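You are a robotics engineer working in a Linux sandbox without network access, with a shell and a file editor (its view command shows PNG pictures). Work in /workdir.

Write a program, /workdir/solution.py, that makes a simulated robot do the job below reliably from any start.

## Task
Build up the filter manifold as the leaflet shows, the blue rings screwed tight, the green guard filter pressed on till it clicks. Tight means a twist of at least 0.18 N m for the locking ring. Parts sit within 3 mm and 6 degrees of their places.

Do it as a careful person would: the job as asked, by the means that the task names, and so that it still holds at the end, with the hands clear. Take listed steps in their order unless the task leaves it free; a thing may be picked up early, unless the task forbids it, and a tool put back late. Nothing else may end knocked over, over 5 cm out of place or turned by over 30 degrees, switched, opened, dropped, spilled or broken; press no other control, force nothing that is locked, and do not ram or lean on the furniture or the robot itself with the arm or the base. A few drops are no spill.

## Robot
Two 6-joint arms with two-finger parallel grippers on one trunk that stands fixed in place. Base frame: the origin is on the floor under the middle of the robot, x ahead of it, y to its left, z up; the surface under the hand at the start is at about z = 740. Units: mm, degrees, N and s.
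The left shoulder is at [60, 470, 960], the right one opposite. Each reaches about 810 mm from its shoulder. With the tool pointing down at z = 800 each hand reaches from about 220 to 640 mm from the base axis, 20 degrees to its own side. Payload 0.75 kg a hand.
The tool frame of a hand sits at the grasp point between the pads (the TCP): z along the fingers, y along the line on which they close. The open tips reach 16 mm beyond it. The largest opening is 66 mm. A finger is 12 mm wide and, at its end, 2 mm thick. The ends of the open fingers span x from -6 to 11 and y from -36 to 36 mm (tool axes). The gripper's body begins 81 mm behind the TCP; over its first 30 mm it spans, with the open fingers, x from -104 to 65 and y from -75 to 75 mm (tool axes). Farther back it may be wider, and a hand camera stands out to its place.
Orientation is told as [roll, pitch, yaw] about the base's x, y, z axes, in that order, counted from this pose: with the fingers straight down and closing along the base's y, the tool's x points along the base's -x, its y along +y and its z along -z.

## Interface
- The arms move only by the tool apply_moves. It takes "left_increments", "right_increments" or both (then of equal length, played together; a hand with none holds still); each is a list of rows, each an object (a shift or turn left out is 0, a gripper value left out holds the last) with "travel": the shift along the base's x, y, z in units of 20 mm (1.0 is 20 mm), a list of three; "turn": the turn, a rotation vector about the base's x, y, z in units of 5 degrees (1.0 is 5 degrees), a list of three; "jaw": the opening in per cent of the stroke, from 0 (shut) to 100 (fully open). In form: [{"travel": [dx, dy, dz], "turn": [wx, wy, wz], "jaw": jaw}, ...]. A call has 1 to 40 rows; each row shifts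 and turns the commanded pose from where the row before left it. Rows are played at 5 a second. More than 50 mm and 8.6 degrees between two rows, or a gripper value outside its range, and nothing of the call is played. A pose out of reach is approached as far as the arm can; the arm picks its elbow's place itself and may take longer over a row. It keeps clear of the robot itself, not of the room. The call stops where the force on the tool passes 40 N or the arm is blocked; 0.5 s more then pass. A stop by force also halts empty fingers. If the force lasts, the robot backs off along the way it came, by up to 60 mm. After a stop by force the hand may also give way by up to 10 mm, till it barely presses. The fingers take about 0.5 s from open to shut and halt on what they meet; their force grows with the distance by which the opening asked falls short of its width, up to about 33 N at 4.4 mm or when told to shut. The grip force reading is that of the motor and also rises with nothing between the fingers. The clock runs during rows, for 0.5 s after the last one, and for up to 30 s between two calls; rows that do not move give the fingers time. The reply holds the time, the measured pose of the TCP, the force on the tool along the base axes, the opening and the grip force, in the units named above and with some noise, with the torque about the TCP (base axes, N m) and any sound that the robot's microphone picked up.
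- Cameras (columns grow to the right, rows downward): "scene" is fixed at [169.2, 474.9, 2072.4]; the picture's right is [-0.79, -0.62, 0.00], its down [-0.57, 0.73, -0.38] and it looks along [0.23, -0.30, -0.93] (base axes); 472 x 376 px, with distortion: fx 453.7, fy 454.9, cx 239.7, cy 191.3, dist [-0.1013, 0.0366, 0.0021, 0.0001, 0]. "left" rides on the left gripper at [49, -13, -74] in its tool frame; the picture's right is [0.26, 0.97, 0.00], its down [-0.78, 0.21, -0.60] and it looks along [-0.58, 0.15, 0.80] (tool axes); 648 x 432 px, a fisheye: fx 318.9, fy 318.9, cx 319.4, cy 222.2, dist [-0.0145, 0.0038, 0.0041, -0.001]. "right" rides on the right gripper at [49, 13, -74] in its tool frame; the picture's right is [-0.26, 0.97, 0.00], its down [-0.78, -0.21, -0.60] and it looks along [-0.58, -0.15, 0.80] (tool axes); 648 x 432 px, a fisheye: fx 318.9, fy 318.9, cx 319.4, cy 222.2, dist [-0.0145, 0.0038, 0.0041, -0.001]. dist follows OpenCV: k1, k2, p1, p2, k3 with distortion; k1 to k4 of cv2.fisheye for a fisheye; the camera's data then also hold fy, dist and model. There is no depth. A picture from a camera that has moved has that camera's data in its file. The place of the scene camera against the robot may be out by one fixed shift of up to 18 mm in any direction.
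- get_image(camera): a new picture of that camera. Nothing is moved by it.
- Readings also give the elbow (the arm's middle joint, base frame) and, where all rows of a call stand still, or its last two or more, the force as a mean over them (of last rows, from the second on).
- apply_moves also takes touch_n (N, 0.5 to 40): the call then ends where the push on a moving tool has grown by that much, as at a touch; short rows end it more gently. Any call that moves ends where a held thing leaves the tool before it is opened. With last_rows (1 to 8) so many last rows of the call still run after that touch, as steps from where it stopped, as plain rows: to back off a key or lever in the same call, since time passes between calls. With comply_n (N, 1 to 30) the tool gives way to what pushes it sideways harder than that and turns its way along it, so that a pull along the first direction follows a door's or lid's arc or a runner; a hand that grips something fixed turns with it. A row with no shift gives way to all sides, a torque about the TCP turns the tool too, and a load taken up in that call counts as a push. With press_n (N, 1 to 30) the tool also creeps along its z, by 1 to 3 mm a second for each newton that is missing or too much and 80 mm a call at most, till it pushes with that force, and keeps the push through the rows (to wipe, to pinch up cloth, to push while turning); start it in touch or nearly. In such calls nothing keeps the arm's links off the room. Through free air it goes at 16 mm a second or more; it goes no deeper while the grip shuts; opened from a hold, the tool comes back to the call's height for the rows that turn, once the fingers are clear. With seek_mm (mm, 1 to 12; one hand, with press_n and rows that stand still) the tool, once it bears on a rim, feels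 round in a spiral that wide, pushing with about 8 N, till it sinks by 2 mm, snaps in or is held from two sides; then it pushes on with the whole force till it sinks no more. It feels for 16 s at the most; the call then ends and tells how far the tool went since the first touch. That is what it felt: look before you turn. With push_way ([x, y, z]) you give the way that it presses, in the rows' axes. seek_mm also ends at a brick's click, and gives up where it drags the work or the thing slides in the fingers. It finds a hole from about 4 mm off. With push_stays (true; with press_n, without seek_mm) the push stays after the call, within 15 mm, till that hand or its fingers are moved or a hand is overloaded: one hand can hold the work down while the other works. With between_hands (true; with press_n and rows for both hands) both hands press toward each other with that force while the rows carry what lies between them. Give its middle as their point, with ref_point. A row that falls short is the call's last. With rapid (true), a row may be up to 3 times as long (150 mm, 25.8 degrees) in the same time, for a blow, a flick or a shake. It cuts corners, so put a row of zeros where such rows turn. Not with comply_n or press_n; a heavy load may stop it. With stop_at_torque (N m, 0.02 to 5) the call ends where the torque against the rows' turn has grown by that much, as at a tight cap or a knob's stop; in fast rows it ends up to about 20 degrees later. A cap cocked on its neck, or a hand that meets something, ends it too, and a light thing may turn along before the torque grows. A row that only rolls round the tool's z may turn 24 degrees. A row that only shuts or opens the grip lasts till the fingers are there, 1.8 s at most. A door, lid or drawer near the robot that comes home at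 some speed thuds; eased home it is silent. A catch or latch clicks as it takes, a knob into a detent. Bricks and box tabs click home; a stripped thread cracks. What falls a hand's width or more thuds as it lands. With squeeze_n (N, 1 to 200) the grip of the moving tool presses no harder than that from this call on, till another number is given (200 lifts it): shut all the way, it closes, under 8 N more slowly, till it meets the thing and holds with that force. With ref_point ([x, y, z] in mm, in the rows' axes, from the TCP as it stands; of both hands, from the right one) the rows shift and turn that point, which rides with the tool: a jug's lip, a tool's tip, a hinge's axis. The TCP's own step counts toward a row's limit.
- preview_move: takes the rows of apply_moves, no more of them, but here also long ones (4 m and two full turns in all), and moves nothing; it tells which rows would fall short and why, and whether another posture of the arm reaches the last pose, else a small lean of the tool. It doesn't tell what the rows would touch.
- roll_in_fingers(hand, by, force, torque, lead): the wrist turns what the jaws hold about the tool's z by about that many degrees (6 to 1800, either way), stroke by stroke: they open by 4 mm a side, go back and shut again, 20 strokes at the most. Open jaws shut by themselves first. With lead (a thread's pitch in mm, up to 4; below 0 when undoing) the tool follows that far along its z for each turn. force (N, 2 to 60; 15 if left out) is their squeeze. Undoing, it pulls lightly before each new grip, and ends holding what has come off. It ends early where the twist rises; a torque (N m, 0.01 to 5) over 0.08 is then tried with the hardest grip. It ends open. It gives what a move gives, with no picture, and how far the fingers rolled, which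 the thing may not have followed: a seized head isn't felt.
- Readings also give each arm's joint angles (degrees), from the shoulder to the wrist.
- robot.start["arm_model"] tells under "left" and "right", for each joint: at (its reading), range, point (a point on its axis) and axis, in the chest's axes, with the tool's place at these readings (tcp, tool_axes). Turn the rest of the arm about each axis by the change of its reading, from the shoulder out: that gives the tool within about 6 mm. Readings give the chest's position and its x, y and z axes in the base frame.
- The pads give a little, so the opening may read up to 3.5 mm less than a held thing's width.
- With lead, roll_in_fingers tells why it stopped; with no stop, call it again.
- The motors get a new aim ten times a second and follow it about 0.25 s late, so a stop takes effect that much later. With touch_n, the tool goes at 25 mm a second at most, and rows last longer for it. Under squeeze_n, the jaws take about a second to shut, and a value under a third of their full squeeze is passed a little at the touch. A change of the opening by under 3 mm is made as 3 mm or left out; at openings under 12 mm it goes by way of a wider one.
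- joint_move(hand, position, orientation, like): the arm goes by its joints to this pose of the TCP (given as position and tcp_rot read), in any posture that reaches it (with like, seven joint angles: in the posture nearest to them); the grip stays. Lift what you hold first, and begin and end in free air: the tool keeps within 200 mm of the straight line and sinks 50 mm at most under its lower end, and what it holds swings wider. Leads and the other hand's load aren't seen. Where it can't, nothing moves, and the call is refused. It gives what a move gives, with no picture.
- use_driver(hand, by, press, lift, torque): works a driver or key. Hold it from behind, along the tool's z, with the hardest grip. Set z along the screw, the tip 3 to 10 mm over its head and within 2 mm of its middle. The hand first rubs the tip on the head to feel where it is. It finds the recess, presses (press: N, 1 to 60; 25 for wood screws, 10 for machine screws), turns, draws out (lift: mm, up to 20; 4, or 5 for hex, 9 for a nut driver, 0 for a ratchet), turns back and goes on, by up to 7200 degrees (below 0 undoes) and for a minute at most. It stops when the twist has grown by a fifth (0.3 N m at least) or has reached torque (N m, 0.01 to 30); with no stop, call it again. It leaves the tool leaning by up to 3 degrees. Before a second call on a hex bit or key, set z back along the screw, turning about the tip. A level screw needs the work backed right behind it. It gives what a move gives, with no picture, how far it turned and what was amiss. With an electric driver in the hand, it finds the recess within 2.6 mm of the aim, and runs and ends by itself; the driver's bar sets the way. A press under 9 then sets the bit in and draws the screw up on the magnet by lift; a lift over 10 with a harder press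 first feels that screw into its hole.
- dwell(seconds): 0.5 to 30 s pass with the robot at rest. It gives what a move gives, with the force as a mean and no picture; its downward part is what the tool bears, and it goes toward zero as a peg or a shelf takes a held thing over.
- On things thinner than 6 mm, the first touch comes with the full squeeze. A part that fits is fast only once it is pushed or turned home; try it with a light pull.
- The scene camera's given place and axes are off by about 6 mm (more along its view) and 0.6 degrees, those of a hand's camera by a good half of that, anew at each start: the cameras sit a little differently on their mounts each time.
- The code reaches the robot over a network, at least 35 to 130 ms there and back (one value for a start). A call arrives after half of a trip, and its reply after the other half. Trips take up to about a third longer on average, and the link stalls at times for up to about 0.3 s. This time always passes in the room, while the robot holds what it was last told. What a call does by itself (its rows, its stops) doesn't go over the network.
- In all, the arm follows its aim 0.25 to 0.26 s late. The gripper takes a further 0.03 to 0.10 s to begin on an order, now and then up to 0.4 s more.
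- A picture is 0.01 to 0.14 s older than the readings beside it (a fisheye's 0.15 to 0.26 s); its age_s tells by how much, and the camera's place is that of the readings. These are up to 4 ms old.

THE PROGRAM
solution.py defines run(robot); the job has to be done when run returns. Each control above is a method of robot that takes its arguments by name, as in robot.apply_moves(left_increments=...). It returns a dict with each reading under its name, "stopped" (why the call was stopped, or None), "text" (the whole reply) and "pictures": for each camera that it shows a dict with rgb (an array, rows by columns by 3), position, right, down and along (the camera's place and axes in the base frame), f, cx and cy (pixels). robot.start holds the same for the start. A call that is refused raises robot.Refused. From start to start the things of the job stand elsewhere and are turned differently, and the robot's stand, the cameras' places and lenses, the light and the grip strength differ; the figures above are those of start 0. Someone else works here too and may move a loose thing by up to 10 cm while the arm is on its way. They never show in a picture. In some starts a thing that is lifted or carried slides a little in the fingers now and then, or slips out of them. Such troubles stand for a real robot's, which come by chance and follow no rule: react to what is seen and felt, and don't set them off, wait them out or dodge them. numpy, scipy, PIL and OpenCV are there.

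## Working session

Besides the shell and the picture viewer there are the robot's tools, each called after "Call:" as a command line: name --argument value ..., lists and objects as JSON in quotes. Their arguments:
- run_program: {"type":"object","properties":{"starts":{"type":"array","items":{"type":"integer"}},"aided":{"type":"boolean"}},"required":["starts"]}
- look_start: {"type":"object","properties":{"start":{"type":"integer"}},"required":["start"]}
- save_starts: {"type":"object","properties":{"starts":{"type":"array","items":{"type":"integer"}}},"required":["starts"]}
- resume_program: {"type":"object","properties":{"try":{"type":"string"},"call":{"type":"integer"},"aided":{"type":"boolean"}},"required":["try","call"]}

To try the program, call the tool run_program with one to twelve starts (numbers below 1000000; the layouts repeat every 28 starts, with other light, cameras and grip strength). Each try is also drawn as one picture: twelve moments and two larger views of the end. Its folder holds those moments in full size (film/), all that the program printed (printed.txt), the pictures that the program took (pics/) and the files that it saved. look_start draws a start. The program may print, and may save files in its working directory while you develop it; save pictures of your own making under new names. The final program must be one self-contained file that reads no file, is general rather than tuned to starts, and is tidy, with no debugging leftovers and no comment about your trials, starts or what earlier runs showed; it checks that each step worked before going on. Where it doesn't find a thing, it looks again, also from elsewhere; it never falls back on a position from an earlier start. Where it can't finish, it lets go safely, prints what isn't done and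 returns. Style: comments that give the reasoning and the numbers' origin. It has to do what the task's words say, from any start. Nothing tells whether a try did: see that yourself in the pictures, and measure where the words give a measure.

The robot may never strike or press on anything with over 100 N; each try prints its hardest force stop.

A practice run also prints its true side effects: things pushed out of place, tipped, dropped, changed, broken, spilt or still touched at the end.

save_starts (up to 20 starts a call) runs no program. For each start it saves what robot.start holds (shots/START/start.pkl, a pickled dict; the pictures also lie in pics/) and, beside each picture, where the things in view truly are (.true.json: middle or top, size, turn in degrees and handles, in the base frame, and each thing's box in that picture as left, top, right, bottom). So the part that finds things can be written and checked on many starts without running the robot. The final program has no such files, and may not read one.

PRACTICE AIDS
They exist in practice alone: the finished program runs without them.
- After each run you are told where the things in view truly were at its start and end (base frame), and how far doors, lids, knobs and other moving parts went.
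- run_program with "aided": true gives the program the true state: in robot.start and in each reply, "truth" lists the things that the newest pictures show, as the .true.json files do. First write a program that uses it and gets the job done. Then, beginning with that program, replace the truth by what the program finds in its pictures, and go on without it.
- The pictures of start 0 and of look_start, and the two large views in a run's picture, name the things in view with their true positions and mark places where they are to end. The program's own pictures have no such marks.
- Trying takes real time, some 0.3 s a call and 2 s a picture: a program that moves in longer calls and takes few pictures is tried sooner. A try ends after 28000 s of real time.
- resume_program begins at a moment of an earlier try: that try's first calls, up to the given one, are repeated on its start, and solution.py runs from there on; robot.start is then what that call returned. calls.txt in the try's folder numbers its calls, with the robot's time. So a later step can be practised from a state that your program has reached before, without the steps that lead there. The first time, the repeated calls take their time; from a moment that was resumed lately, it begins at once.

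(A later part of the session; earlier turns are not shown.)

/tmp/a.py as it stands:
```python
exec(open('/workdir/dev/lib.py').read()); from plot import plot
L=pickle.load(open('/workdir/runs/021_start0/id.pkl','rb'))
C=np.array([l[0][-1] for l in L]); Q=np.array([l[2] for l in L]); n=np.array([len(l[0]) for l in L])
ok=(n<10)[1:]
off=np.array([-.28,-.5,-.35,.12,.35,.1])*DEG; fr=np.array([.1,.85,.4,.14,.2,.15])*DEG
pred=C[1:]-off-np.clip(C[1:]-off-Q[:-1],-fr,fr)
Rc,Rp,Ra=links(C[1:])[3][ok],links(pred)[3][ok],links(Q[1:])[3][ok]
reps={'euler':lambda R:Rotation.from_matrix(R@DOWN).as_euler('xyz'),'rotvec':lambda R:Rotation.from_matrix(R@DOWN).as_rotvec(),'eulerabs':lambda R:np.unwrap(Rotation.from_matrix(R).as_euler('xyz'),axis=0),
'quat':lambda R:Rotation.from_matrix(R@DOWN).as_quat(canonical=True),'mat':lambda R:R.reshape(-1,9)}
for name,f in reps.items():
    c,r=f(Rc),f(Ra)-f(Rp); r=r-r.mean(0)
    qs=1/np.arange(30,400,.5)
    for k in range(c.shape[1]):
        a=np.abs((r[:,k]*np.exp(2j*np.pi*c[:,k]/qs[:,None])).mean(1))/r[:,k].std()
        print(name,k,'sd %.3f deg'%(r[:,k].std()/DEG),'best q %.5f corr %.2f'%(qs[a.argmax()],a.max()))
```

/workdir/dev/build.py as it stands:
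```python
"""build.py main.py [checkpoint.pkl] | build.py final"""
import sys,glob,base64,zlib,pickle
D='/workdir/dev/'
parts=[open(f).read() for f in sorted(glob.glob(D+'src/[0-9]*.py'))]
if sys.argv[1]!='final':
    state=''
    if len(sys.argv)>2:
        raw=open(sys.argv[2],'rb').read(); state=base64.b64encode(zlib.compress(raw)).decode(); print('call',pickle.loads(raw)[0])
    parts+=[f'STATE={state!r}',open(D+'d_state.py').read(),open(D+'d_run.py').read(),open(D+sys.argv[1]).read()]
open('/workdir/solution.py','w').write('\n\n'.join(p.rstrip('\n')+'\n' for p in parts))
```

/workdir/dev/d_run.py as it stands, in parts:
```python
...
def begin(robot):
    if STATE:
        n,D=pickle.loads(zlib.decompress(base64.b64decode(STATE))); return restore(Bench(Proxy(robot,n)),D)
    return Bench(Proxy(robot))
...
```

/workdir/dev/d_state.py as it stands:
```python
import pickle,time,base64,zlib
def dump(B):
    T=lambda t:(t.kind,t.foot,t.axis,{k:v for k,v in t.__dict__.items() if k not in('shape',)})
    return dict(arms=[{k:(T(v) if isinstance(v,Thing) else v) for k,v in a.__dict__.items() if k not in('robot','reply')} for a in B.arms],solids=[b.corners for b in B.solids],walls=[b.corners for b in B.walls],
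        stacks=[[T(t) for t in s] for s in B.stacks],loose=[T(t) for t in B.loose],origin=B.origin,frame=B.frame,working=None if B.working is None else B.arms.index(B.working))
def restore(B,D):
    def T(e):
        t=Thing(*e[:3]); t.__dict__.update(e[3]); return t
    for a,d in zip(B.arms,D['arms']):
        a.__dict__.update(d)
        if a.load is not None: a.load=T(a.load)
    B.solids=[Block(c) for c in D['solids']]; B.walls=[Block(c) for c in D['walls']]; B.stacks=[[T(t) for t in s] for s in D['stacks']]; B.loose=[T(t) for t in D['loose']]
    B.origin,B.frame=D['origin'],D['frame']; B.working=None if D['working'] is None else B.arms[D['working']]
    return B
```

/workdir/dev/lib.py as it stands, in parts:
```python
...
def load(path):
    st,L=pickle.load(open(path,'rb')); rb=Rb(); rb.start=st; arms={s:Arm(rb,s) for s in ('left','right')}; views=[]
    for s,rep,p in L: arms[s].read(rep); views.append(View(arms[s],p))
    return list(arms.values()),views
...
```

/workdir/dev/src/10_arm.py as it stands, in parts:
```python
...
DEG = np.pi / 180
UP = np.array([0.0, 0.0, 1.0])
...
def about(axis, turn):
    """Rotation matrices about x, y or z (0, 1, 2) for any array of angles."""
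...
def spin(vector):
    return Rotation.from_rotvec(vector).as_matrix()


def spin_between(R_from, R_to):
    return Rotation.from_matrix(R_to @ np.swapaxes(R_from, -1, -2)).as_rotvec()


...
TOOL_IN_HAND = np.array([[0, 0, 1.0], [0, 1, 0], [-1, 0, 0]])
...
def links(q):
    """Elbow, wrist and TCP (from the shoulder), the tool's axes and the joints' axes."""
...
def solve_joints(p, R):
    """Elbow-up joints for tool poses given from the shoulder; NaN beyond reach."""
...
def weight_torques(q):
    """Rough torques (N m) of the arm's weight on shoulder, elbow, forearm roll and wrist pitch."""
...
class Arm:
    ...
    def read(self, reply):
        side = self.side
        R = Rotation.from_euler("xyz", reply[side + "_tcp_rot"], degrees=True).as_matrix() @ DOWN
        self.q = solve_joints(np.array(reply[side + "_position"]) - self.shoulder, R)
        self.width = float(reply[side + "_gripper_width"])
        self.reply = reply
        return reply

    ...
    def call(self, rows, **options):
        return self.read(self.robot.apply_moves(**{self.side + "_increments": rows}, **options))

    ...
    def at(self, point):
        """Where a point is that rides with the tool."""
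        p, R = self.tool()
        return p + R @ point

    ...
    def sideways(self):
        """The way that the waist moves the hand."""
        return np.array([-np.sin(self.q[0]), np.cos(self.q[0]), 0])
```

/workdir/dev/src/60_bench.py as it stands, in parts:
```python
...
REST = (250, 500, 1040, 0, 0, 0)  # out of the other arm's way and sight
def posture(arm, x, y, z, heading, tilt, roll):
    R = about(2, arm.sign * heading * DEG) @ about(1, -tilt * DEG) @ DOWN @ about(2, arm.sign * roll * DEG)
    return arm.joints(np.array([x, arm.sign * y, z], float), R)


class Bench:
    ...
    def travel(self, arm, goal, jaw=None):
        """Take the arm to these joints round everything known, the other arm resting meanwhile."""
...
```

```bash
cd /workdir/dev; cat >> /tmp/a.py <<'EOF'
print('---')
reps={}
for nm,M in (('hand',TOOL_IN_HAND.T),('tool',np.eye(3)),('z90',about(2,np.pi/2))):
    for seq in ('xyz','zyx','XYZ','zxz','ZYZ','yxz'): reps[nm+seq]=lambda R,M=M,seq=seq:np.unwrap(Rotation.from_matrix(R@M).as_euler(seq),axis=0)
    reps[nm+'rv']=lambda R,M=M:Rotation.from_matrix(R@M).as_rotvec()
    reps[nm+'q']=lambda R,M=M:Rotation.from_matrix(R@M).as_quat(canonical=True)
for name,f in reps.items():
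    c,r=f(Rc),f(Ra)-f(Rp); r=r-r.mean(0)
    for k in range(c.shape[1]):
        a=np.abs((r[:,k]*np.exp(2j*np.pi*c[:,k]/qs[:,None])).mean(1))/r[:,k].std()
        if a.max()>.27: print(name,k,'sd %.3f deg'%(r[:,k].std()/DEG),'best q %.5f corr %.2f'%(qs[a.argmax()],a.max()))
for i in range(1,32): print(n[i],'dc',(C[i]-C[i-1])/DEG,'dq',(Q[i]-Q[i-1])/DEG,'lag',(C[i]-Q[i]-off)/DEG)
EOF
python3 /tmp/a.py | sed -n '/---/,$p'
```

```text
---
2 dc [-0.41 -1.44 -0.79 -0.11 -1.1   0.  ] dq [-0.46  0.02 -0.37  0.27 -1.54 -0.4 ] lag [ 0.06 -0.88 -0.2  -0.19 -0.25  0.21]
4 dc [ 1.77  1.8   0.26 -0.86  1.63  0.  ] dq [ 1.67  0.27 -0.38 -1.    1.43  0.22] lag [ 0.17  0.64  0.44 -0.05 -0.05 -0.  ]
8 dc [-1.77  0.23  0.   -1.68  0.68  1.35] dq [-1.52  0.12  0.34 -1.32  0.16  0.96] lag [-0.08  0.75  0.11 -0.41  0.46  0.39]
1 dc [-0.84 -1.6   0.    0.    0.    0.73] dq [-0.81  0.09 -0.18 -0.38  0.5   1.05] lag [-0.11 -0.94  0.29 -0.03 -0.03  0.07]
2 dc [-0.54 -2.46  0.    0.    1.01 -0.52] dq [-0.42 -2.38  0.17 -0.16  0.99 -0.22] lag [-0.24 -1.02  0.12  0.13 -0.02 -0.23]
4 dc [0.   0.   0.57 1.83 0.83 1.61] dq [-0.16 -0.18  0.41  1.75  0.58  1.38] lag [-0.07 -0.84  0.29  0.2   0.23 -0.  ]
8 dc [ 1.27  3.5   2.08 -1.29 -0.6  -0.7 ] dq [ 1.12  1.89  2.21 -0.98 -0.33 -0.5 ] lag [ 0.08  0.76  0.17 -0.11 -0.03 -0.2 ]
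1 dc [ 0.    0.67  0.    0.54  0.46 -0.17] dq [-0.03  0.6   0.33  0.7   0.1  -0.69] lag [ 0.11  0.83 -0.16 -0.27  0.33  0.32]
2 dc [ 1.19 -1.28 -0.97 -1.02 -0.73  0.63] dq [ 1.34  0.14 -1.06 -1.07  0.08  0.98] lag [-0.04 -0.59 -0.08 -0.22 -0.48 -0.03]
4 dc [ 0.33 -2.72  1.45 -0.52 -0.25 -0.51] dq [ 0.03 -2.33  0.93 -0.39 -0.53 -0.74] lag [ 0.26 -0.98  0.45 -0.35 -0.19  0.2 ]
8 dc [ 1.81  2.2  -1.86  1.    0.47 -1.6 ] dq [ 1.91  0.42 -1.03  0.38  0.1  -1.16] lag [ 0.16  0.8  -0.39  0.26  0.18 -0.25]
1 dc [ 0.    1.43 -0.82  0.    0.08 -0.84] dq [-0.01  1.15 -0.16  0.6  -0.27 -1.21] lag [ 0.18  1.07 -1.05 -0.34  0.52  0.12]
2 dc [-0.75 -0.54 -1.07  0.82 -0.33  0.  ] dq [-0.68  0.11 -1.76  0.58  0.29 -0.16] lag [ 0.11  0.43 -0.37 -0.1  -0.1   0.28]
4 dc [-1.15 -3.91  1.65 -0.54  0.   -0.46] dq [-0.98 -2.52  0.99 -0.37 -0.01  0.05] lag [-0.06 -0.96  0.3  -0.27 -0.09 -0.23]
8 dc [ 0.   -0.46  0.    1.56  0.   -0.75] dq [-0.   -0.4   0.26  0.97  0.02 -0.59] lag [-0.06 -1.02  0.04  0.31 -0.1  -0.4 ]
1 dc [-0.33  1.3  -1.89 -0.13 -0.38 -0.06] dq [-0.27 -0.1  -1.42  0.32 -0.57 -0.38] lag [-0.12  0.38 -0.44 -0.14  0.08 -0.07]
2 dc [ 0.87  0.    0.41 -0.51  0.85 -0.6 ] dq [ 0.69  0.06 -0.14 -0.41  0.94 -0.68] lag [ 0.06  0.32  0.11 -0.23 -0.01  0.01]
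4 dc [-1.79  2.51  1.12  0.27 -1.64  1.74] dq [-1.49  1.85  1.24  0.02 -1.86  1.78] lag [-0.24  0.98 -0.01  0.02  0.21 -0.04]
8 dc [ 0.   -2.6   1.97  0.    0.    1.76] dq [-0.07 -0.55  1.73  0.07  0.04  1.43] lag [-0.17 -1.07  0.23 -0.05  0.17  0.29]
1 dc [-0.92 -0.7  -1.63  0.24 -0.72 -0.57] dq [-0.92 -0.86 -0.85 -0.05 -0.5  -0.07] lag [-0.16 -0.91 -0.54  0.23 -0.05 -0.21]
2 dc [-0.17  0.93 -1.37  0.   -1.44 -1.  ] dq [-0.13  0.01 -1.48  0.27 -1.32 -0.92] lag [-0.2   0.01 -0.44 -0.04 -0.16 -0.29]
4 dc [ 1.25  3.51  2.6   0.    1.22 -0.62] dq [ 0.73  2.52  2.4   0.23  0.51 -1.07] lag [ 0.33  0.99 -0.23 -0.27  0.54  0.15]
8 dc [ 1.64 -0.98 -2.45  0.   -0.16  0.  ] dq [ 1.81 -0.01 -2.31 -0.3   0.29  0.32] lag [ 0.16  0.02 -0.37  0.03  0.09 -0.16]
1 dc [ 0.41  0.    1.35 -1.14 -1.3   1.11] dq [ 0.32  0.03  0.47 -0.7  -0.95  0.5 ] lag [ 0.25 -0.    0.5  -0.41 -0.27  0.45]
2 dc [ 0.    0.25  0.   -0.   -0.23  0.18] dq [ 0.03  0.01  0.19 -0.12 -0.3   0.09] lag [ 0.22  0.24  0.31 -0.29 -0.19  0.54]
4 dc [ 0.46 -2.   -0.64  1.72  0.    0.33] dq [ 0.67 -0.39 -0.54  1.2   0.02  1.05] lag [ 0.01 -1.37  0.21  0.23 -0.21 -0.18]
8 dc [-0.52  3.53  0.   -1.74  2.07  0.  ] dq [-0.41  1.25  0.2  -1.39  1.48 -0.14] lag [-0.09  0.92  0.01 -0.12  0.39 -0.04]
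1 dc [ 0.59 -1.87  1.23  0.8  -0.97  0.3 ] dq [ 0.23 -0.14  1.23  0.79 -0.74  0.07] lag [ 0.27 -0.81  0.01 -0.12  0.16  0.19]
2 dc [-0.69  1.39 -0.89  0.99  0.05 -0.47] dq [-0.22 -0.14 -0.68  0.5   0.15 -0.18] lag [-0.21  0.72 -0.2   0.37  0.06 -0.1 ]
4 dc [-1.28 -3.59  2.1   1.2   2.04  0.63] dq [-1.24 -1.98  1.62  1.37  1.62  0.43] lag [-0.24 -0.88  0.28  0.2   0.47  0.1 ]
8 dc [-1.14  0.    0.28  0.    0.    0.  ] dq [-1.18 -0.11  0.17  0.06  0.64  0.  ] lag [-0.19 -0.78  0.39  0.14 -0.17  0.1 ]
```

```bash
cd /workdir/dev; cat >> /tmp/a.py <<'EOF'
print('+++')
Rm=links(Q[:-1])[3][ok]; Rq=links(C[:-1])[3][ok]; r=spin_between(Rp,Ra); r-=r.mean(0)
for name,c,rr in (('relmeas',spin_between(Rm,Rc),r),('relcmd',spin_between(Rq,Rc),r),('relmeas tool',np.einsum('nij,ni->nj',Rc,spin_between(Rm,Rc)),np.einsum('nij,ni->nj',Rc,r)),('lastrow',spin_between(Rq,Rc)/n[1:][ok][:,None],r)):
    for k in range(3):
        a=np.abs((rr[:,k]*np.exp(2j*np.pi*c[:,k]/qs[:,None])).mean(1))/rr[:,k].std(); print(name,k,'best q %.5f corr %.2f'%(qs[a.argmax()],a.max()))
res=(Q[1:]-pred)[ok]/DEG; res-=res.mean(0); print('sd',res.std(0)); print(np.corrcoef(res.T))
print('auto',[np.corrcoef(res[1:,j],res[:-1,j])[0,1].round(2) for j in range(6)])
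X=np.c_[(C[1:]-C[:-1])[ok]/DEG,(C[:-1]-Q[:-1]-off)[ok]/DEG,np.ones(ok.sum())]
for j in range(6):
    w=np.linalg.lstsq(X,res[:,j],rcond=None)[0]; print(j,w,(res[:,j]-X@w).std().round(3))
for m in (1,2,4,8): print(m,res[n[1:][ok]==m].std(0))
EOF
python3 /tmp/a.py | sed -n '/+++/,$p'
```

```text
+++
relmeas 0 best q 0.00435 corr 0.21
relmeas 1 best q 0.00680 corr 0.21
relmeas 2 best q 0.00315 corr 0.13
relcmd 0 best q 0.00337 corr 0.15
relcmd 1 best q 0.00269 corr 0.16
relcmd 2 best q 0.00426 corr 0.14
relmeas tool 0 best q 0.00301 corr 0.23
relmeas tool 1 best q 0.00917 corr 0.18
relmeas tool 2 best q 0.00414 corr 0.17
lastrow 0 best q 0.00472 corr 0.20
lastrow 1 best q 0.02985 corr 0.17
lastrow 2 best q 0.03333 corr 0.11
sd [0.11 0.15 0.24 0.16 0.23 0.23]
[[ 1.    0.06 -0.09 -0.51  0.08  0.63]
 [ 0.06  1.   -0.47 -0.13  0.42  0.17]
 [-0.09 -0.47  1.    0.13 -0.57 -0.09]
 [-0.51 -0.13  0.13  1.   -0.15 -0.6 ]
 [ 0.08  0.42 -0.57 -0.15  1.    0.09]
 [ 0.63  0.17 -0.09 -0.6   0.09  1.  ]]
auto [np.float64(0.21), np.float64(0.03), np.float64(0.21), np.float64(-0.15), np.float64(0.0), np.float64(0.02)]
0 [ 0.    0.    0.    0.02 -0.    0.01 -0.05  0.    0.04  0.05  0.01  0.02 -0.  ] 0.105
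1 [ 0.01 -0.04 -0.01 -0.    0.    0.02 -0.06 -0.01  0.02 -0.09 -0.01 -0.   -0.  ] 0.131
2 [-0.03  0.03  0.04  0.    0.01  0.02  0.29  0.02  0.01  0.1   0.12 -0.16  0.01] 0.224
3 [-0.02  0.    0.01 -0.02  0.   -0.01  0.16  0.05 -0.04  0.08 -0.03 -0.09  0.01] 0.153
4 [ 0.01 -0.01 -0.02  0.01  0.02  0.   -0.17 -0.    0.11 -0.19  0.16 -0.06 -0.01] 0.214
5 [ 0.01 -0.01  0.02  0.03  0.01  0.01 -0.1  -0.01  0.05 -0.    0.01  0.04 -0.  ] 0.221
1 [0.12 0.14 0.26 0.18 0.24 0.23]
2 [0.12 0.13 0.24 0.15 0.22 0.22]
4 [0.11 0.15 0.24 0.16 0.2  0.22]
8 [0.08 0.18 0.23 0.16 0.24 0.23]
```

```bash
cd /workdir/dev; cat >> /tmp/a.py <<'EOF'
print('***')
J=np.array([l[6] for l in L]); d=np.delete(J,2,1)*[1,1,1,1,1,1]; print('joint reading vs solved', [min((Q[:,j]/DEG-s*d[:,j]).std() for s in (1,-1)).round(3) for j in range(6)])
th=spin_between(Rc[0],Rc); N=160; h=0.002
# best estimate of the orientation noise about the TCP from all joints
q0=C[0]; p0,R0=links(q0)[2:4]; G=np.array([(solve_joints(p0,spin(e*1e-4)@R0)-q0)/1e-4 for e in np.eye(3)]).T
w=1/np.array([.07,.12,.15,.1,.12,.12]); e=np.linalg.lstsq(G*w[:,None],(res*w).T,rcond=None)[0].T; print('noise sd',e.std(0),'left',(res-e@G.T).std(0))
P=0
for k in range(3):
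    A=np.zeros((N,N,N),np.float32); idx=np.round(th/h).astype(int)%N; np.add.at(A,tuple(idx.T),e[:,k]/e[:,k].std()/len(e)); P=P+np.abs(np.fft.fftn(A))**2
f=np.fft.fftfreq(N,h)
for _ in range(8):
    i=np.unravel_index(P.argmax(),P.shape); kk=f[list(i)]; print(np.sqrt(P[i]).round(2),kk,np.linalg.norm(kk).round(1))
    for s in (1,-1): P[np.ix_(*[(s*a+np.arange(-4,5))%N for a in i])]=0
print(R0)
EOF
python3 /tmp/a.py | sed -n '/\*\*\*/,$p'
```

```text
***
joint reading vs solved [np.float64(0.034), np.float64(0.041), np.float64(0.064), np.float64(0.047), np.float64(0.059), np.float64(0.059)]
noise sd [0.13 0.15 0.17] left [0.08 0.12 0.15 0.05 0.08 0.  ]
0.35 [206.25 237.5  109.38] 333.0
0.34 [190.62 150.   -71.88] 253.0
0.33 [ 118.75 -193.75  -25.  ] 228.6
0.32 [221.88 140.62 193.75] 326.4
0.32 [ 231.25 -178.12  215.62] 362.9
0.32 [  40.62 -162.5    12.5 ] 168.0
0.32 [   9.38   96.88 -137.5 ] 168.5
0.32 [175.   -34.38  28.12] 180.5
[[-0.8   0.57  0.2 ]
 [ 0.55  0.82 -0.13]
 [-0.24  0.01 -0.97]]
```

```bash
cd /workdir; cat > /tmp/x.py <<'EOF'
def run(robot):
    B=begin(robot); rng=np.random.default_rng(1)
    for arm,pose in ((B.arms[0],(480,150,860,-35,10,0)),(B.arms[1],(490,40,860,-48,30,0))):
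        B.travel(arm,posture(arm,*pose)); side=arm.sideways(); F=np.array([np.cross(side,UP),side,UP])
        S=dict(c=np.zeros(3))
        def go(cs):
            rows=[]
            for c in cs:
                d=np.round(c-S['c'],1); S['c']=S['c']+d; rows.append({'travel':(d/20).tolist()})
            arm.call(rows)
        p0=links(arm.q)[2]; q=arm.q
        def way(dq):
            dq=np.array(dq)*DEG; return links(q+np.r_[dq,0,0,0])[1]-links(q)[1]
        print(F@way((.25,1,-.5)),F@way((.25,1,.5)))
        for name,dq,amps in (('none',(0,0,0),[0]),('a8',(.25,1,-.5),np.linspace(2,.4,8)),('a14',(.25,1,-.5),np.linspace(2,.3,14)),('b8',(.25,1,.5),np.linspace(2,.4,8)),('c8',(.35,1,-.8),np.linspace(1.4,.3,8)),('slow',(.25,1,-.5),np.linspace(1.4,.3,8))):
            res=[]
            for k in range(10):
                t=rng.uniform(-1,1,3)*(2.5,2.5,5)
                cs=[t@F+way(dq)*a*(-1)**i for i,a in enumerate(amps)]
                if name=='slow': cs=[c for c in cs for _ in (0,1)]
                go(cs+[t@F]); res.append(F@(links(arm.q)[2]-p0)-t)
            print(name,'mean',np.mean(res,0).round(2),'sd',np.std(res,0).round(2).tolist())
        arm.lag*=0
EOF
cat dev/x_common.py /tmp/x.py > dev/t_x.py; python3 dev/build.py t_x.py runs/012_start0/ck_survey.pkl
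```

```text
call 52
```

Call:
resume_program --try "012_start0" --call 52

```text
start 0: the program ran to its end; ended at 446 s after 123 calls; force stops 0; side effects: none; picture: runs/022_start0/film.png
truly, at the start (base frame, mm): rubber bung middle [670.0, 311.0, 754.0], turned 127.0 degrees; filter head middle [770.0, 306.0, 773.0], turned -19.0 degrees; frit disc middle [364.0, 165.0, 757.0], turned -90.0 degrees; filter funnel middle [615.0, -9.0, 771.0], turned 128.0 degrees; funnel lid middle [534.0, -273.0, 752.0], turned -50.0 degrees; rubber bung middle [523.0, 434.0, 754.0], turned -124.0 degrees; filter head middle [528.0, 48.0, 773.0], turned 162.0 degrees; frit disc middle [364.0, 95.0, 757.0], turned -90.0 degrees; filter funnel middle [502.0, -143.0, 771.0], turned 122.0 degrees; funnel lid middle [375.0, -168.0, 752.0], turned -68.0 degrees; rubber bung middle [346.0, 271.0, 754.0], turned -153.0 degrees; filter head middle [596.0, 177.0, 779.0], turned -140.0 degrees; frit disc middle [364.0, 25.0, 757.0], turned -90.0 degrees; filter funnel middle [361.0, -78.0, 771.0], turned 122.0 degrees; funnel lid middle [391.0, -267.0, 752.0], turned -102.0 degrees; locking ring middle [430.0, 322.0, 748.0], turned 24.0 degrees
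truly, at the end (base frame, mm): rubber bung middle [670.0, 311.0, 754.0], turned 127.0 degrees; filter head middle [770.0, 306.0, 773.0], turned -19.0 degrees; frit disc middle [364.0, 165.0, 757.0], turned -90.0 degrees; filter funnel middle [615.0, -9.0, 771.0], turned 128.0 degrees; funnel lid middle [534.0, -273.0, 752.0], turned -50.0 degrees; rubber bung middle [523.0, 434.0, 754.0], turned -124.0 degrees; filter head middle [528.0, 48.0, 773.0], turned 162.0 degrees; frit disc middle [364.0, 95.0, 757.0], turned -90.0 degrees; filter funnel middle [502.0, -143.0, 771.0], turned 122.0 degrees; funnel lid middle [375.0, -168.0, 752.0], turned -68.0 degrees; rubber bung middle [346.0, 271.0, 754.0], turned -153.0 degrees; filter head middle [596.0, 177.0, 779.0], turned -140.0 degrees; frit disc middle [364.0, 25.0, 757.0], turned -90.0 degrees; filter funnel middle [361.0, -78.0, 771.0], turned 122.0 degrees; funnel lid middle [391.0, -267.0, 752.0], turned -102.0 degrees; locking ring middle [430.0, 322.0, 748.0], turned 24.0 degrees
[ 2.7  2.2 -6.2] [  0.6   2.2 -11. ]
none mean [-0.7  0.8 -4.3] sd [1.07, 1.08, 3.5]
a8 mean [-2.   1.5 -8. ] sd [0.88, 0.73, 0.74]
a14 mean [-1.7  1.2 -8. ] sd [0.54, 0.64, 1.22]
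b8 mean [-2.   1.4 -8.7] sd [0.95, 0.93, 1.29]
c8 mean [-1.6  1.4 -8.2] sd [0.87, 0.48, 1.96]
slow mean [-1.5  1.3 -7.3] sd [0.55, 0.71, 1.28]
[ 2.2  2.2 -6.5] [ -0.2   2.2 -11.1]
none mean [ 4.1 -3.4  0.1] sd [1.64, 1.85, 2.29]
a8 mean [ 3.4 -2.8 -6.4] sd [1.1, 0.71, 1.82]
a14 mean [ 3.8 -2.8 -6.7] sd [0.87, 0.73, 1.91]
b8 mean [ 3.1 -2.9 -7.2] sd [1.1, 0.93, 1.87]
c8 mean [ 3.8 -2.8 -6.9] sd [0.6, 0.28, 2.2]
slow mean [ 4.  -2.6 -5.8] sd [0.82, 0.65, 1.35]
```

```bash
cd /workdir; cat > /tmp/x.py <<'EOF'
def run(robot):
    B=begin(robot); LOG=[]
    for arm in B.arms[::-1]:
        S=dict(p=links(arm.q)[2],R=links(arm.q)[3],c=arm.q)
        def go(c,n=None,hold=0):
            n=n or int(max(np.linalg.norm(links(c)[2]-S['p'])/35,np.linalg.norm(spin_between(S['R'],links(c)[3]))/(5*DEG)))+2
            rows=[]
            for q in np.linspace(S['c'],c,n+1)[1:]:
                _,_,p,R,_=links(q); d=np.round(p-S['p'],1); S['p']=S['p']+d
                t=spin_between(S['R'],R); S['R']=R
                rows.append({"travel":(d/20).tolist(),"turn":(t/(5*DEG)).tolist()})
            before=arm.q; arm.call(rows+[{}]*hold); S['c']=c; LOG.append((arm.side,c,before,arm.q,n,hold,arm.reply['stopped']))
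        for pose in [(280,430,940,0,-8,0),(440,440,920,0,0,0),(640,410,920,-10,20,0),(560,140,930,-20,22,0),(430,130,920,-25,0,0),(560,-10,930,-42,42,0),(430,290,920,-95,15,0),(400,260,920,45,15,0),(470,150,950,-40,22,-70)]:
            c=posture(arm,*pose); go(c)
            d=np.array([1,2.2,1.5,1.5,1.5,1.5])*DEG*np.array([1,1,-1,1,-1,1])
            go(c+d,3); go(c-d,6); go(c+d,6,3); go(c-d,6,3)
        go(posture(arm,*REST))
    pickle.dump(LOG,open('id.pkl','wb'))
EOF
cat dev/x_common.py /tmp/x.py > dev/t_x.py; python3 dev/build.py t_x.py
```

```text
(no output)
```

Call:
run_program --starts '[0,29,34]'

```text
start 0: the program ran to its end; ended at 197 s after 92 calls; force stops 0; side effects: none; picture: runs/023_start0/film.png
truly, at the start (base frame, mm): rubber bung middle [670.0, 311.0, 754.0], turned 127.0 degrees; filter head middle [770.0, 306.0, 773.0], turned -19.0 degrees; frit disc middle [364.0, 165.0, 757.0], turned -90.0 degrees; filter funnel middle [615.0, -9.0, 771.0], turned 128.0 degrees; funnel lid middle [534.0, -273.0, 752.0], turned -50.0 degrees; rubber bung middle [523.0, 434.0, 754.0], turned -124.0 degrees; filter head middle [528.0, 48.0, 773.0], turned 162.0 degrees; frit disc middle [364.0, 95.0, 757.0], turned -90.0 degrees; filter funnel middle [502.0, -143.0, 771.0], turned 122.0 degrees; funnel lid middle [375.0, -168.0, 752.0], turned -68.0 degrees; rubber bung middle [346.0, 271.0, 754.0], turned -153.0 degrees; filter head middle [596.0, 177.0, 779.0], turned -140.0 degrees; frit disc middle [364.0, 25.0, 757.0], turned -90.0 degrees; filter funnel middle [361.0, -78.0, 771.0], turned 122.0 degrees; funnel lid middle [391.0, -267.0, 752.0], turned -102.0 degrees; locking ring middle [430.0, 322.0, 748.0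], turned 24.0 degrees
truly, at the end (base frame, mm): rubber bung middle [670.0, 311.0, 754.0], turned 127.0 degrees; filter head middle [770.0, 306.0, 773.0], turned -19.0 degrees; frit disc middle [364.0, 165.0, 757.0], turned -90.0 degrees; filter funnel middle [615.0, -9.0, 771.0], turned 128.0 degrees; funnel lid middle [534.0, -273.0, 752.0], turned -50.0 degrees; rubber bung middle [523.0, 434.0, 754.0], turned -124.0 degrees; filter head middle [528.0, 48.0, 773.0], turned 162.0 degrees; frit disc middle [364.0, 95.0, 757.0], turned -90.0 degrees; filter funnel middle [502.0, -143.0, 771.0], turned 122.0 degrees; funnel lid middle [375.0, -168.0, 752.0], turned -68.0 degrees; rubber bung middle [346.0, 271.0, 754.0], turned -153.0 degrees; filter head middle [596.0, 177.0, 779.0], turned -140.0 degrees; frit disc middle [364.0, 25.0, 757.0], turned -90.0 degrees; filter funnel middle [361.0, -78.0, 771.0], turned 122.0 degrees; funnel lid middle [391.0, -267.0, 752.0], turned -102.0 degrees; locking ring middle [430.0, 322.0, 748.0], turned 24.0 degrees

start 29: the program ran to its end; ended at 195 s after 92 calls; force stops 0; side effects: none; picture: runs/023_start29/film.png
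truly, at the start (base frame, mm): rubber bung middle [373.0, 357.0, 754.0], turned 91.0 degrees; filter head middle [623.0, 44.0, 773.0], turned 30.0 degrees; frit disc middle [314.0, 165.0, 757.0], turned -90.0 degrees; filter funnel middle [477.0, 17.0, 771.0], turned -98.0 degrees; funnel lid middle [572.0, -251.0, 752.0], turned -176.0 degrees; rubber bung middle [294.0, 411.0, 754.0], turned 72.0 degrees; filter head middle [434.0, 475.0, 773.0], turned 30.0 degrees; frit disc middle [314.0, 95.0, 757.0], turned -90.0 degrees; filter funnel middle [472.0, -133.0, 771.0], turned 135.0 degrees; funnel lid middle [359.0, -406.0, 752.0], turned 75.0 degrees; rubber bung middle [390.0, 103.0, 754.0], turned -24.0 degrees; filter head middle [454.0, 358.0, 773.0], turned -67.0 degrees; frit disc middle [314.0, 25.0, 757.0], turned -90.0 degrees; filter funnel middle [316.0, -159.0, 771.0], turned -42.0 degrees; funnel lid middle [424.0, -266.0, 752.0], turned -4.0 degrees; locking ring middle [501.0, 388.0, 748.0], turned 42.0 degrees
truly, at the end (base frame, mm): rubber bung middle [373.0, 357.0, 754.0], turned 91.0 degrees; filter head middle [623.0, 44.0, 773.0], turned 30.0 degrees; frit disc middle [314.0, 165.0, 757.0], turned -90.0 degrees; filter funnel middle [477.0, 17.0, 771.0], turned -98.0 degrees; funnel lid middle [572.0, -251.0, 752.0], turned -176.0 degrees; rubber bung middle [294.0, 411.0, 754.0], turned 72.0 degrees; filter head middle [434.0, 475.0, 773.0], turned 30.0 degrees; frit disc middle [314.0, 95.0, 757.0], turned -90.0 degrees; filter funnel middle [472.0, -133.0, 771.0], turned 135.0 degrees; funnel lid middle [359.0, -406.0, 752.0], turned 75.0 degrees; rubber bung middle [390.0, 103.0, 754.0], turned -24.0 degrees; filter head middle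 [454.0, 358.0, 773.0], turned -67.0 degrees; frit disc middle [314.0, 25.0, 757.0], turned -90.0 degrees; filter funnel middle [316.0, -159.0, 771.0], turned -42.0 degrees; funnel lid middle [424.0, -266.0, 752.0], turned -4.0 degrees; locking ring middle [501.0, 388.0, 748.0], turned 42.0 degrees

start 34: the program ran to its end; ended at 195 s after 92 calls; force stops 0; side effects: none; picture: runs/023_start34/film.png
truly, at the start (base frame, mm): rubber bung middle [422.0, 548.0, 754.0], turned 148.0 degrees; filter head middle [666.0, 463.0, 773.0], turned -84.0 degrees; frit disc middle [414.0, 165.0, 757.0], turned -90.0 degrees; filter funnel middle [659.0, -102.0, 771.0], turned -68.0 degrees; funnel lid middle [420.0, -83.0, 752.0], turned -84.0 degrees; rubber bung middle [481.0, 165.0, 754.0], turned 148.0 degrees; filter head middle [613.0, 421.0, 773.0], turned -65.0 degrees; frit disc middle [414.0, 95.0, 757.0], turned -90.0 degrees; filter funnel middle [628.0, -282.0, 771.0], turned -93.0 degrees; funnel lid middle [405.0, -334.0, 752.0], turned 134.0 degrees; rubber bung middle [475.0, 369.0, 754.0], turned -25.0 degrees; filter head middle [578.0, 245.0, 777.0], turned -91.0 degrees; frit disc middle [414.0, 25.0, 757.0], turned -90.0 degrees; filter funnel middle [707.0, -201.0, 771.0], turned 167.0 degrees; funnel lid middle [557.0, -144.0, 752.0], turned 35.0 degrees; locking ring middle [520.0, 468.0, 748.0], turned 94.0 degrees
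truly, at the end (base frame, mm): rubber bung middle [422.0, 548.0, 754.0], turned 148.0 degrees; filter head middle [666.0, 463.0, 773.0], turned -84.0 degrees; frit disc middle [414.0, 165.0, 757.0], turned -90.0 degrees; filter funnel middle [659.0, -102.0, 771.0], turned -68.0 degrees; funnel lid middle [420.0, -83.0, 752.0], turned -84.0 degrees; rubber bung middle [481.0, 165.0, 754.0], turned 148.0 degrees; filter head middle [613.0, 421.0, 773.0], turned -65.0 degrees; frit disc middle [414.0, 95.0, 757.0], turned -90.0 degrees; filter funnel middle [628.0, -282.0, 771.0], turned -93.0 degrees; funnel lid middle [405.0, -334.0, 752.0], turned 134.0 degrees; rubber bung middle [475.0, 369.0, 754.0], turned -25.0 degrees; filter head middle [578.0, 245.0, 777.0], turned -91.0 degrees; frit disc middle [414.0, 25.0, 757.0], turned -90.0 degrees; funnel lid middle [557.0, -144.0, 752.0], turned 35.0 degrees; locking ring middle [520.0, 468.0, 748.0], turned 94.0 degrees; locking ring middle [375.0, 382.0, 748.0], turned -15.0 degrees
```

```bash
cd /workdir/dev; cat > /tmp/a.py <<'EOF'
exec(open('/workdir/dev/lib.py').read())
np.set_printoptions(precision=2,floatmode='fixed')
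sg=np.array([1,1,-1,1,-1,1])
for k in (0,29,34):
    L=pickle.load(open(f'/workdir/runs/023_start{k}/id.pkl','rb'))
    for side in ('right','left'):
        M=[l for l in L if l[0]==side][:-1]; lag=np.array([l[1]-l[3] for l in M]).reshape(9,5,6)/DEG; q=np.array([l[1] for l in M]).reshape(9,5,6)[:,0]
        way=np.sign(np.array([l[1]-l[2] for l in M]).reshape(9,5,6)[:,0])
        mid=lag[:,1:].mean(1); half=(lag[:,1]-lag[:,2])/2*sg; half2=(lag[:,3]-lag[:,4])/2*sg; T=weight_torques(q)
        print(k,side,'mid',mid.mean(0),'sd',mid.std(0),'half',half.mean(0),'held',half2.mean(0),'far',((lag[:,0]-mid)*way).mean(0))
        if k==0 and side=='left' or k==29 and side=='right':
            for i in range(9): print('    T',T[i],'mid',mid[i],'half',(half[i]+half2[i])/2)
EOF
python3 /tmp/a.py
```

```text
0 right mid [ 0.25 -0.12 -0.40 -0.66 -0.38  0.54] sd [0.33 0.50 0.56 0.75 0.79 0.69] half [0.12 0.68 0.39 0.18 0.23 0.11] held [0.10 0.72 0.40 0.15 0.19 0.06] far [0.24 0.72 0.35 0.11 0.26 0.24]
0 left mid [-0.10 -0.28 -0.16  0.36 -0.36 -0.20] sd [0.29 0.45 0.47 0.71 0.72 0.60] half [0.09 0.78 0.37 0.29 0.24 0.08] held [0.06 0.71 0.30 0.22 0.14 0.01] far [0.03 0.82 0.61 0.11 0.32 0.29]
    T [ 3.09  3.55  0.02 -0.11] mid [-0.41  0.68  0.30  0.49 -1.01 -0.44] half [ 0.01  0.33  0.45  0.24 -0.06  0.05]
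    T [ 6.13  3.67 -0.00  0.00] mid [-0.12  0.13 -0.06  0.67 -0.50 -0.39] half [0.10 0.62 0.34 0.31 0.17 0.05]
    T [9.22 4.23 0.02 0.28] mid [-0.23 -0.55 -0.40  0.84 -0.05 -0.60] half [ 0.10  0.84  0.31  0.22  0.22 -0.02]
    T [ 9.47  4.29 -0.08  0.29] mid [-0.19 -0.53 -0.64  0.53  0.26 -0.40] half [0.10 0.94 0.23 0.19 0.14 0.08]
    T [8.67 3.96 0.00 0.00] mid [-0.15 -0.21 -0.67  0.38  0.32 -0.13] half [0.03 1.00 0.57 0.36 0.09 0.00]
    T [10.45  4.56 -0.02  0.54] mid [-0.31 -0.84 -0.49  1.40  0.24 -1.22] half [0.07 0.96 0.15 0.17 0.32 0.11]
    T [6.51 3.72 0.18 0.02] mid [-0.30 -0.72  0.87  0.65 -2.03 -0.17] half [0.11 0.77 0.41 0.19 0.25 0.05]
    T [ 6.38  3.68 -0.19 -0.00] mid [ 0.55 -0.09 -0.09 -0.88 -0.53  0.64] half [0.06 0.55 0.22 0.34 0.37 0.09]
    T [7.74 4.18 0.01 0.30] mid [ 0.23 -0.40 -0.24 -0.85  0.02  0.88] half [ 0.11  0.69  0.35  0.31  0.22 -0.00]
29 right mid [ 0.15 -0.31 -0.00 -0.67 -0.51  0.37] sd [0.26 0.58 0.53 0.74 0.85 0.64] half [0.07 0.70 0.46 0.26 0.21 0.08] held [0.13 0.71 0.45 0.14 0.12 0.13] far [0.15 0.68 0.56 0.11 0.18 0.23]
    T [ 3.09  3.55 -0.02 -0.11] mid [ 0.32  0.84  0.29 -0.81 -1.15  0.40] half [ 0.06  0.41  0.49  0.12  0.22 -0.00]
    T [6.13 3.67 0.00 0.00] mid [ 0.40  0.04 -0.01 -1.13 -0.48  0.72] half [0.06 0.54 0.51 0.21 0.01 0.14]
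    T [ 9.22  4.23 -0.02  0.28] mid [ 0.27 -0.72  0.01 -1.22 -0.60  0.73] half [0.12 0.83 0.44 0.20 0.26 0.13]
    T [9.47 4.29 0.08 0.29] mid [ 0.19 -0.64 -0.19 -0.99  0.08  0.61] half [0.15 0.77 0.22 0.13 0.42 0.31]
    T [8.67 3.96 0.00 0.00] mid [ 0.29 -0.18 -0.39 -0.76  0.16  0.40] half [-0.03  0.77  0.39  0.29  0.01  0.02]
    T [10.45  4.56  0.02  0.54] mid [ 0.28 -0.95 -0.21 -1.73 -0.07  1.55] half [0.12 1.09 0.69 0.15 0.13 0.20]
    T [ 6.51  3.72 -0.18  0.02] mid [ 0.23 -1.11  1.32 -0.58 -2.59  0.12] half [0.11 0.69 0.52 0.25 0.03 0.06]
    T [ 6.38  3.68  0.19 -0.00] mid [-0.39  0.08 -0.27  0.62 -0.13 -0.53] half [ 0.12  0.58  0.44  0.23  0.29 -0.02]
    T [ 7.74  4.18 -0.01  0.30] mid [-0.24 -0.12 -0.59  0.56  0.23 -0.68] half [0.18 0.68 0.37 0.20 0.11 0.14]
29 left mid [-0.24 -0.13 -0.57  0.56 -0.14 -0.44] sd [0.32 0.52 0.59 0.73 0.82 0.64] half [0.06 0.77 0.40 0.28 0.27 0.07] held [0.06 0.71 0.34 0.22 0.17 0.06] far [-0.07  0.59  0.26  0.02  0.31  0.18]
34 right mid [ 0.34 -0.09 -0.06 -0.84 -0.82  0.71] sd [0.31 0.53 0.60 0.74 0.92 0.64] half [0.10 0.82 0.60 0.27 0.17 0.05] held [0.08 0.75 0.51 0.20 0.18 0.04] far [0.07 0.70 0.44 0.07 0.25 0.06]
34 left mid [-0.03 -0.18 -0.65  0.06  0.06 -0.08] sd [0.26 0.39 0.57 0.60 0.76 0.47] half [0.07 0.77 0.56 0.26 0.15 0.09] held [0.05 0.69 0.44 0.23 0.19 0.08] far [0.12 0.71 0.44 0.16 0.21 0.27]
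```

```bash
cd /workdir/dev; cat > /tmp/a.py <<'EOF'
exec(open('/workdir/dev/lib.py').read())
np.set_printoptions(precision=2,floatmode='fixed')
for k,side in ((0,'left'),(29,'left'),(34,'left'),(29,'right')):
    L=pickle.load(open(f'/workdir/runs/023_start{k}/id.pkl','rb'))
    M=[l for l in L if l[0]==side]; C=np.array([l[1] for l in M[:-1]]); Q=np.array([l[3] for l in M[:-1]])
    dp=(links(Q)[2]-links(C)[2]).reshape(9,5,3)[:,1:].mean(1); dr=spin_between(links(C)[3],links(Q)[3]).reshape(9,5,3)[:,1:].mean(1)/DEG
    # hypothesis: sum of the rotation vectors in a call
    c=M[0][2]; R=links(c)[3]; H=[]
    for l in M[:-1]:
        Rs=links(np.linspace(c,l[1],l[4]+1))[3]; w=spin_between(Rs[:-1],Rs[1:]); R=spin(w.sum(0))@R; c=l[1]; H.append(spin_between(Rs[-1],R)/DEG)
    H=np.array(H).reshape(9,5,3)[:,1:].mean(1); print(k,side)
    for i in range(9): print('  dp',dp[i],'dr',dr[i],'in tool',dr[i]@links(C[5*i])[3],'sum-hyp',H[i])
EOF
python3 /tmp/a.py
```

```text
0 left
  dp [-1.53  0.12  4.51] dr [-0.51  0.09  0.15] in tool [ 0.53  0.09 -0.08] sum-hyp [ 0.01 -0.00  0.07]
  dp [-2.00 -1.22  0.68] dr [-0.57  0.46  0.01] in tool [ 0.57  0.46 -0.01] sum-hyp [ 0.01 -0.00  0.09]
  dp [-2.16  0.01 -7.95] dr [-0.52  1.03 -0.15] in tool [ 0.70  0.92 -0.10] sum-hyp [-0.08 -0.06  0.20]
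  dp [-1.47  1.43 -9.35] dr [ 0.23  0.98 -0.12] in tool [0.16 1.00 0.07] sum-hyp [-0.14  0.01  0.17]
  dp [-1.51  1.34 -5.18] dr [0.11 0.66 0.11] in tool [ 0.18  0.65 -0.11] sum-hyp [-0.12  0.00  0.17]
  dp [ -0.62   1.44 -13.24] dr [ 0.36  1.19 -0.40] in tool [ 0.66  1.12 -0.05] sum-hyp [-0.61  0.13  0.56]
  dp [-2.17 -0.08 -0.32] dr [-0.22  1.92 -0.11] in tool [ 1.86 -0.39 -0.38] sum-hyp [3.37 4.07 3.43]
  dp [-1.69  0.23 -0.22] dr [ 0.98 -0.15 -0.16] in tool [-0.52 -0.80  0.31] sum-hyp [ 7.67 10.38  3.20]
  dp [-0.75  0.81 -5.08] dr [0.78 0.19 0.34] in tool [-0.80 -0.31 -0.14] sum-hyp [9.93 8.45 1.15]
29 left
  dp [-2.73  1.07  3.39] dr [-0.76  0.09  0.27] in tool [ 0.79  0.09 -0.16] sum-hyp [ 0.02 -0.00  0.11]
  dp [-3.62 -0.12 -0.62] dr [-0.74  0.51  0.01] in tool [ 0.74  0.51 -0.01] sum-hyp [ 0.01 -0.00  0.13]
  dp [-2.89 -0.11 -9.08] dr [-0.80  1.20 -0.23] in tool [ 1.01  1.05 -0.12] sum-hyp [-0.09 -0.06  0.24]
  dp [-1.94  1.78 -9.67] dr [ 0.07  1.07 -0.24] in tool [0.37 1.03 0.11] sum-hyp [-0.15  0.02  0.21]
  dp [-2.51  2.14 -5.78] dr [0.15 0.86 0.09] in tool [ 0.23  0.84 -0.09] sum-hyp [-0.11  0.00  0.21]
  dp [ -1.34   2.24 -14.64] dr [ 0.38  1.41 -0.52] in tool [ 0.84  1.30 -0.06] sum-hyp [-0.63  0.15  0.60]
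  dp [-2.35  1.50 -1.52] dr [ 0.07  2.06 -0.22] in tool [ 2.05 -0.11 -0.32] sum-hyp [3.37 4.07 3.47]
  dp [-2.59  1.25 -1.05] dr [ 0.65 -0.09 -0.14] in tool [-0.34 -0.52  0.24] sum-hyp [ 7.67 10.37  3.24]
  dp [-2.92  2.31 -6.08] dr [0.55 0.18 0.24] in tool [-0.59 -0.19 -0.11] sum-hyp [9.92 8.46 1.20]
34 left
  dp [-2.01  0.35  2.61] dr [-0.11 -0.11 -0.03] in tool [ 0.11 -0.11  0.04] sum-hyp [ 0.01 -0.00  0.02]
  dp [-2.37  0.38 -1.02] dr [-0.19  0.26  0.01] in tool [ 0.19  0.26 -0.01] sum-hyp [ 0.01 -0.00  0.04]
  dp [-2.86  0.44 -9.45] dr [-0.19  0.72 -0.17] in tool [0.35 0.67 0.05] sum-hyp [-0.06 -0.06  0.16]
  dp [ -1.77   0.98 -10.30] dr [ 0.41  0.68 -0.12] in tool [-0.09  0.78  0.17] sum-hyp [-0.12  0.01  0.13]
  dp [-2.04  1.44 -6.18] dr [ 0.38  0.42 -0.07] in tool [-0.17  0.54  0.07] sum-hyp [-0.11  0.00  0.13]
  dp [ -2.29   1.91 -15.64] dr [ 0.59  0.92 -0.23] in tool [0.29 1.08 0.05] sum-hyp [-0.58  0.11  0.53]
  dp [-2.62  0.90 -1.95] dr [-0.50  1.82 -0.05] in tool [ 1.72 -0.66 -0.41] sum-hyp [3.37 4.06 3.39]
  dp [-2.72  1.33 -2.20] dr [ 1.10  0.10 -0.19] in tool [-0.77 -0.70  0.40] sum-hyp [ 7.68 10.39  3.16]
  dp [-1.82  1.98 -5.91] dr [1.08 0.35 0.27] in tool [-1.13 -0.29 -0.02] sum-hyp [9.94 8.45 1.11]
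29 right
  dp [-2.23  1.09  5.19] dr [ 0.79  0.14 -0.23] in tool [-0.82  0.14  0.12] sum-hyp [-0.02 -0.00 -0.11]
  dp [-1.67  0.76  0.35] dr [ 0.99  0.51 -0.15] in tool [-0.99  0.51  0.15] sum-hyp [-0.00 -0.00 -0.13]
  dp [-2.35  0.66 -7.72] dr [0.83 1.36 0.19] in tool [-1.06  1.20  0.18] sum-hyp [ 0.07 -0.02 -0.19]
  dp [-1.26  0.34 -8.06] dr [0.16 1.09 0.24] in tool [-0.57  0.97 -0.03] sum-hyp [ 0.09  0.03 -0.18]
  dp [-0.95 -0.82 -3.48] dr [ 0.28  0.80 -0.05] in tool [-0.59  0.61  0.05] sum-hyp [ 0.09  0.01 -0.10]
  dp [ -1.35  -0.53 -13.25] dr [-0.37  1.38  0.64] in tool [-0.91  1.27 -0.04] sum-hyp [ 0.46  0.17 -0.33]
  dp [-2.16  0.53 -0.93] dr [0.08 2.39 0.32] in tool [-2.37 -0.28  0.31] sum-hyp [-2.94  4.28 -3.24]
  dp [-1.39 -0.24 -0.15] dr [-0.55 -0.23  0.12] in tool [ 0.19 -0.55 -0.18] sum-hyp [-6.92  9.45 -3.45]
  dp [-1.93 -0.75 -4.41] dr [-0.52  0.20 -0.22] in tool [ 0.57 -0.14  0.11] sum-hyp [-8.99  7.95 -1.57]
```

```bash
cd /workdir; cat > /tmp/x.py <<'EOF'
def run(robot):
    B=begin(robot); rng=np.random.default_rng(1); LOG=[]
    for arm,pose in ((B.arms[0],(480,150,940,-35,10,0)),(B.arms[1],(490,40,940,-48,30,0))):
        B.travel(arm,posture(arm,*pose)); side=arm.sideways(); F=np.array([np.cross(side,UP),side,UP])
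        S=dict(c=np.zeros(3))
        def go(cs):
            rows=[]
            for c in cs:
                d=np.round(c-S['c'],1); S['c']=S['c']+d; rows.append({'travel':(d/20).tolist()})
            arm.call(rows)
        p0=links(arm.q)[2]
        def way(dq):
            q=arm.q; dq=np.array(dq)*DEG; return links(q+np.r_[dq,0,0,0])[1]-links(q)[1]
        V=(('none',(0,0,0),[0]),('a4',(.4,0,.9),[1.3,1,.7,.4]),('a6',(.45,0,1.),np.linspace(1.5,.3,6)),('b6',(.3,0,.7),np.linspace(1.5,.3,6)),('c6',(.6,0,1.4),np.linspace(1.5,.3,6)),('a10',(.45,0,1.),np.linspace(1.5,.3,10)))
        for name,dq,amps in V:
            res=[]; go([UP*10]*4+[-UP*10])
            for k in range(14):
                t=rng.uniform(-1,1,3)*(1.5,1.5,0)-UP*(15+3*k)
                cs=[t@F+way(dq)*a*(-1)**i for i,a in enumerate(amps)]
                go(cs+[t@F]); res.append(F@(links(arm.q)[2]-p0)-t); LOG.append((name,t,arm.q))
            res=np.array(res); k=np.arange(14); tr=np.polyfit(k,res,1); r=res-np.outer(k,tr[0])-tr[1]
            print(name,'mean',np.mean(res,0).round(2),'trend',tr[0].round(2).tolist(),'sd',np.std(r,0).round(2).tolist())
        arm.lag*=0
    pickle.dump(LOG,open('id.pkl','wb'))
EOF
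cat dev/x_common.py /tmp/x.py > dev/t_x.py; python3 dev/build.py t_x.py runs/012_start0/ck_survey.pkl
```

```text
call 52
```

Call:
resume_program --try "012_start0" --call 52

```text
start 0: the program crashed; ended at 140 s after 17 calls; force stops 0; side effects: none; picture: runs/024_start0/film.png
truly, at the start (base frame, mm): rubber bung middle [670.0, 311.0, 754.0], turned 127.0 degrees; filter head middle [770.0, 306.0, 773.0], turned -19.0 degrees; frit disc middle [364.0, 165.0, 757.0], turned -90.0 degrees; filter funnel middle [615.0, -9.0, 771.0], turned 128.0 degrees; funnel lid middle [534.0, -273.0, 752.0], turned -50.0 degrees; rubber bung middle [523.0, 434.0, 754.0], turned -124.0 degrees; filter head middle [528.0, 48.0, 773.0], turned 162.0 degrees; frit disc middle [364.0, 95.0, 757.0], turned -90.0 degrees; filter funnel middle [502.0, -143.0, 771.0], turned 122.0 degrees; funnel lid middle [375.0, -168.0, 752.0], turned -68.0 degrees; rubber bung middle [346.0, 271.0, 754.0], turned -153.0 degrees; filter head middle [596.0, 177.0, 779.0], turned -140.0 degrees; frit disc middle [364.0, 25.0, 757.0], turned -90.0 degrees; filter funnel middle [361.0, -78.0, 771.0], turned 122.0 degrees; funnel lid middle [391.0, -267.0, 752.0], turned -102.0 degrees; locking ring middle [430.0, 322.0, 748.0], turned 24.0 degrees
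truly, at the end (base frame, mm): rubber bung middle [670.0, 311.0, 754.0], turned 127.0 degrees; filter head middle [770.0, 306.0, 773.0], turned -19.0 degrees; frit disc middle [364.0, 165.0, 757.0], turned -90.0 degrees; filter funnel middle [615.0, -9.0, 771.0], turned 128.0 degrees; funnel lid middle [534.0, -273.0, 752.0], turned -50.0 degrees; rubber bung middle [523.0, 434.0, 754.0], turned -124.0 degrees; filter head middle [528.0, 48.0, 773.0], turned 162.0 degrees; frit disc middle [364.0, 95.0, 757.0], turned -90.0 degrees; filter funnel middle [502.0, -143.0, 771.0], turned 122.0 degrees; funnel lid middle [375.0, -168.0, 752.0], turned -68.0 degrees; rubber bung middle [346.0, 271.0, 754.0], turned -153.0 degrees; filter head middle [596.0, 177.0, 779.0], turned -140.0 degrees; frit disc middle [364.0, 25.0, 757.0], turned -90.0 degrees; filter funnel middle [361.0, -78.0, 771.0], turned 122.0 degrees; funnel lid middle [391.0, -267.0, 752.0], turned -102.0 degrees; locking ring middle [430.0, 322.0, 748.0], turned 24.0 degrees
none mean [0.4 0.7 4.3] trend [0.0, -0.1, 0.1] sd [0.83, 0.66, 1.31]
Traceback (most recent call last):
  File "solution.py", line 1400, in run
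    res=[]; go([UP*10]*4+[-UP*10])
            ~~^^^^^^^^^^^^^^^^^^^^
  File "solution.py", line 1394, in go
    arm.call(rows)
    ~~~~~~~~^^^^^^
  File "solution.py", line 185, in call
    return self.read(self.robot.apply_moves(**{self.side + "_increments": rows}, **options))
                     ~~~~~~~~~~~~~~~~~~~~~~^^^^^^^^^^^^^^^^^^^^^^^^^^^^^^^^^^^^^^^^^^^^^^^^
  File "solution.py", line 1304, in g
    rep=f(**kw); s.n+=1; s.t=rep.get('time',s.t); return rep
Refused: row 1 steps farther than a row can; nothing moved
```

```bash
cd /workdir; sed -i 's/res=\[\]; go(\[UP\*10\]\*4+\[-UP\*10\])/res=[]; go([S["c"]\/2]+[UP*10]*3+[-UP*10])/' /tmp/x.py; cat dev/x_common.py /tmp/x.py > dev/t_x.py; python3 dev/build.py t_x.py runs/012_start0/ck_survey.pkl
```

```text
call 52
```

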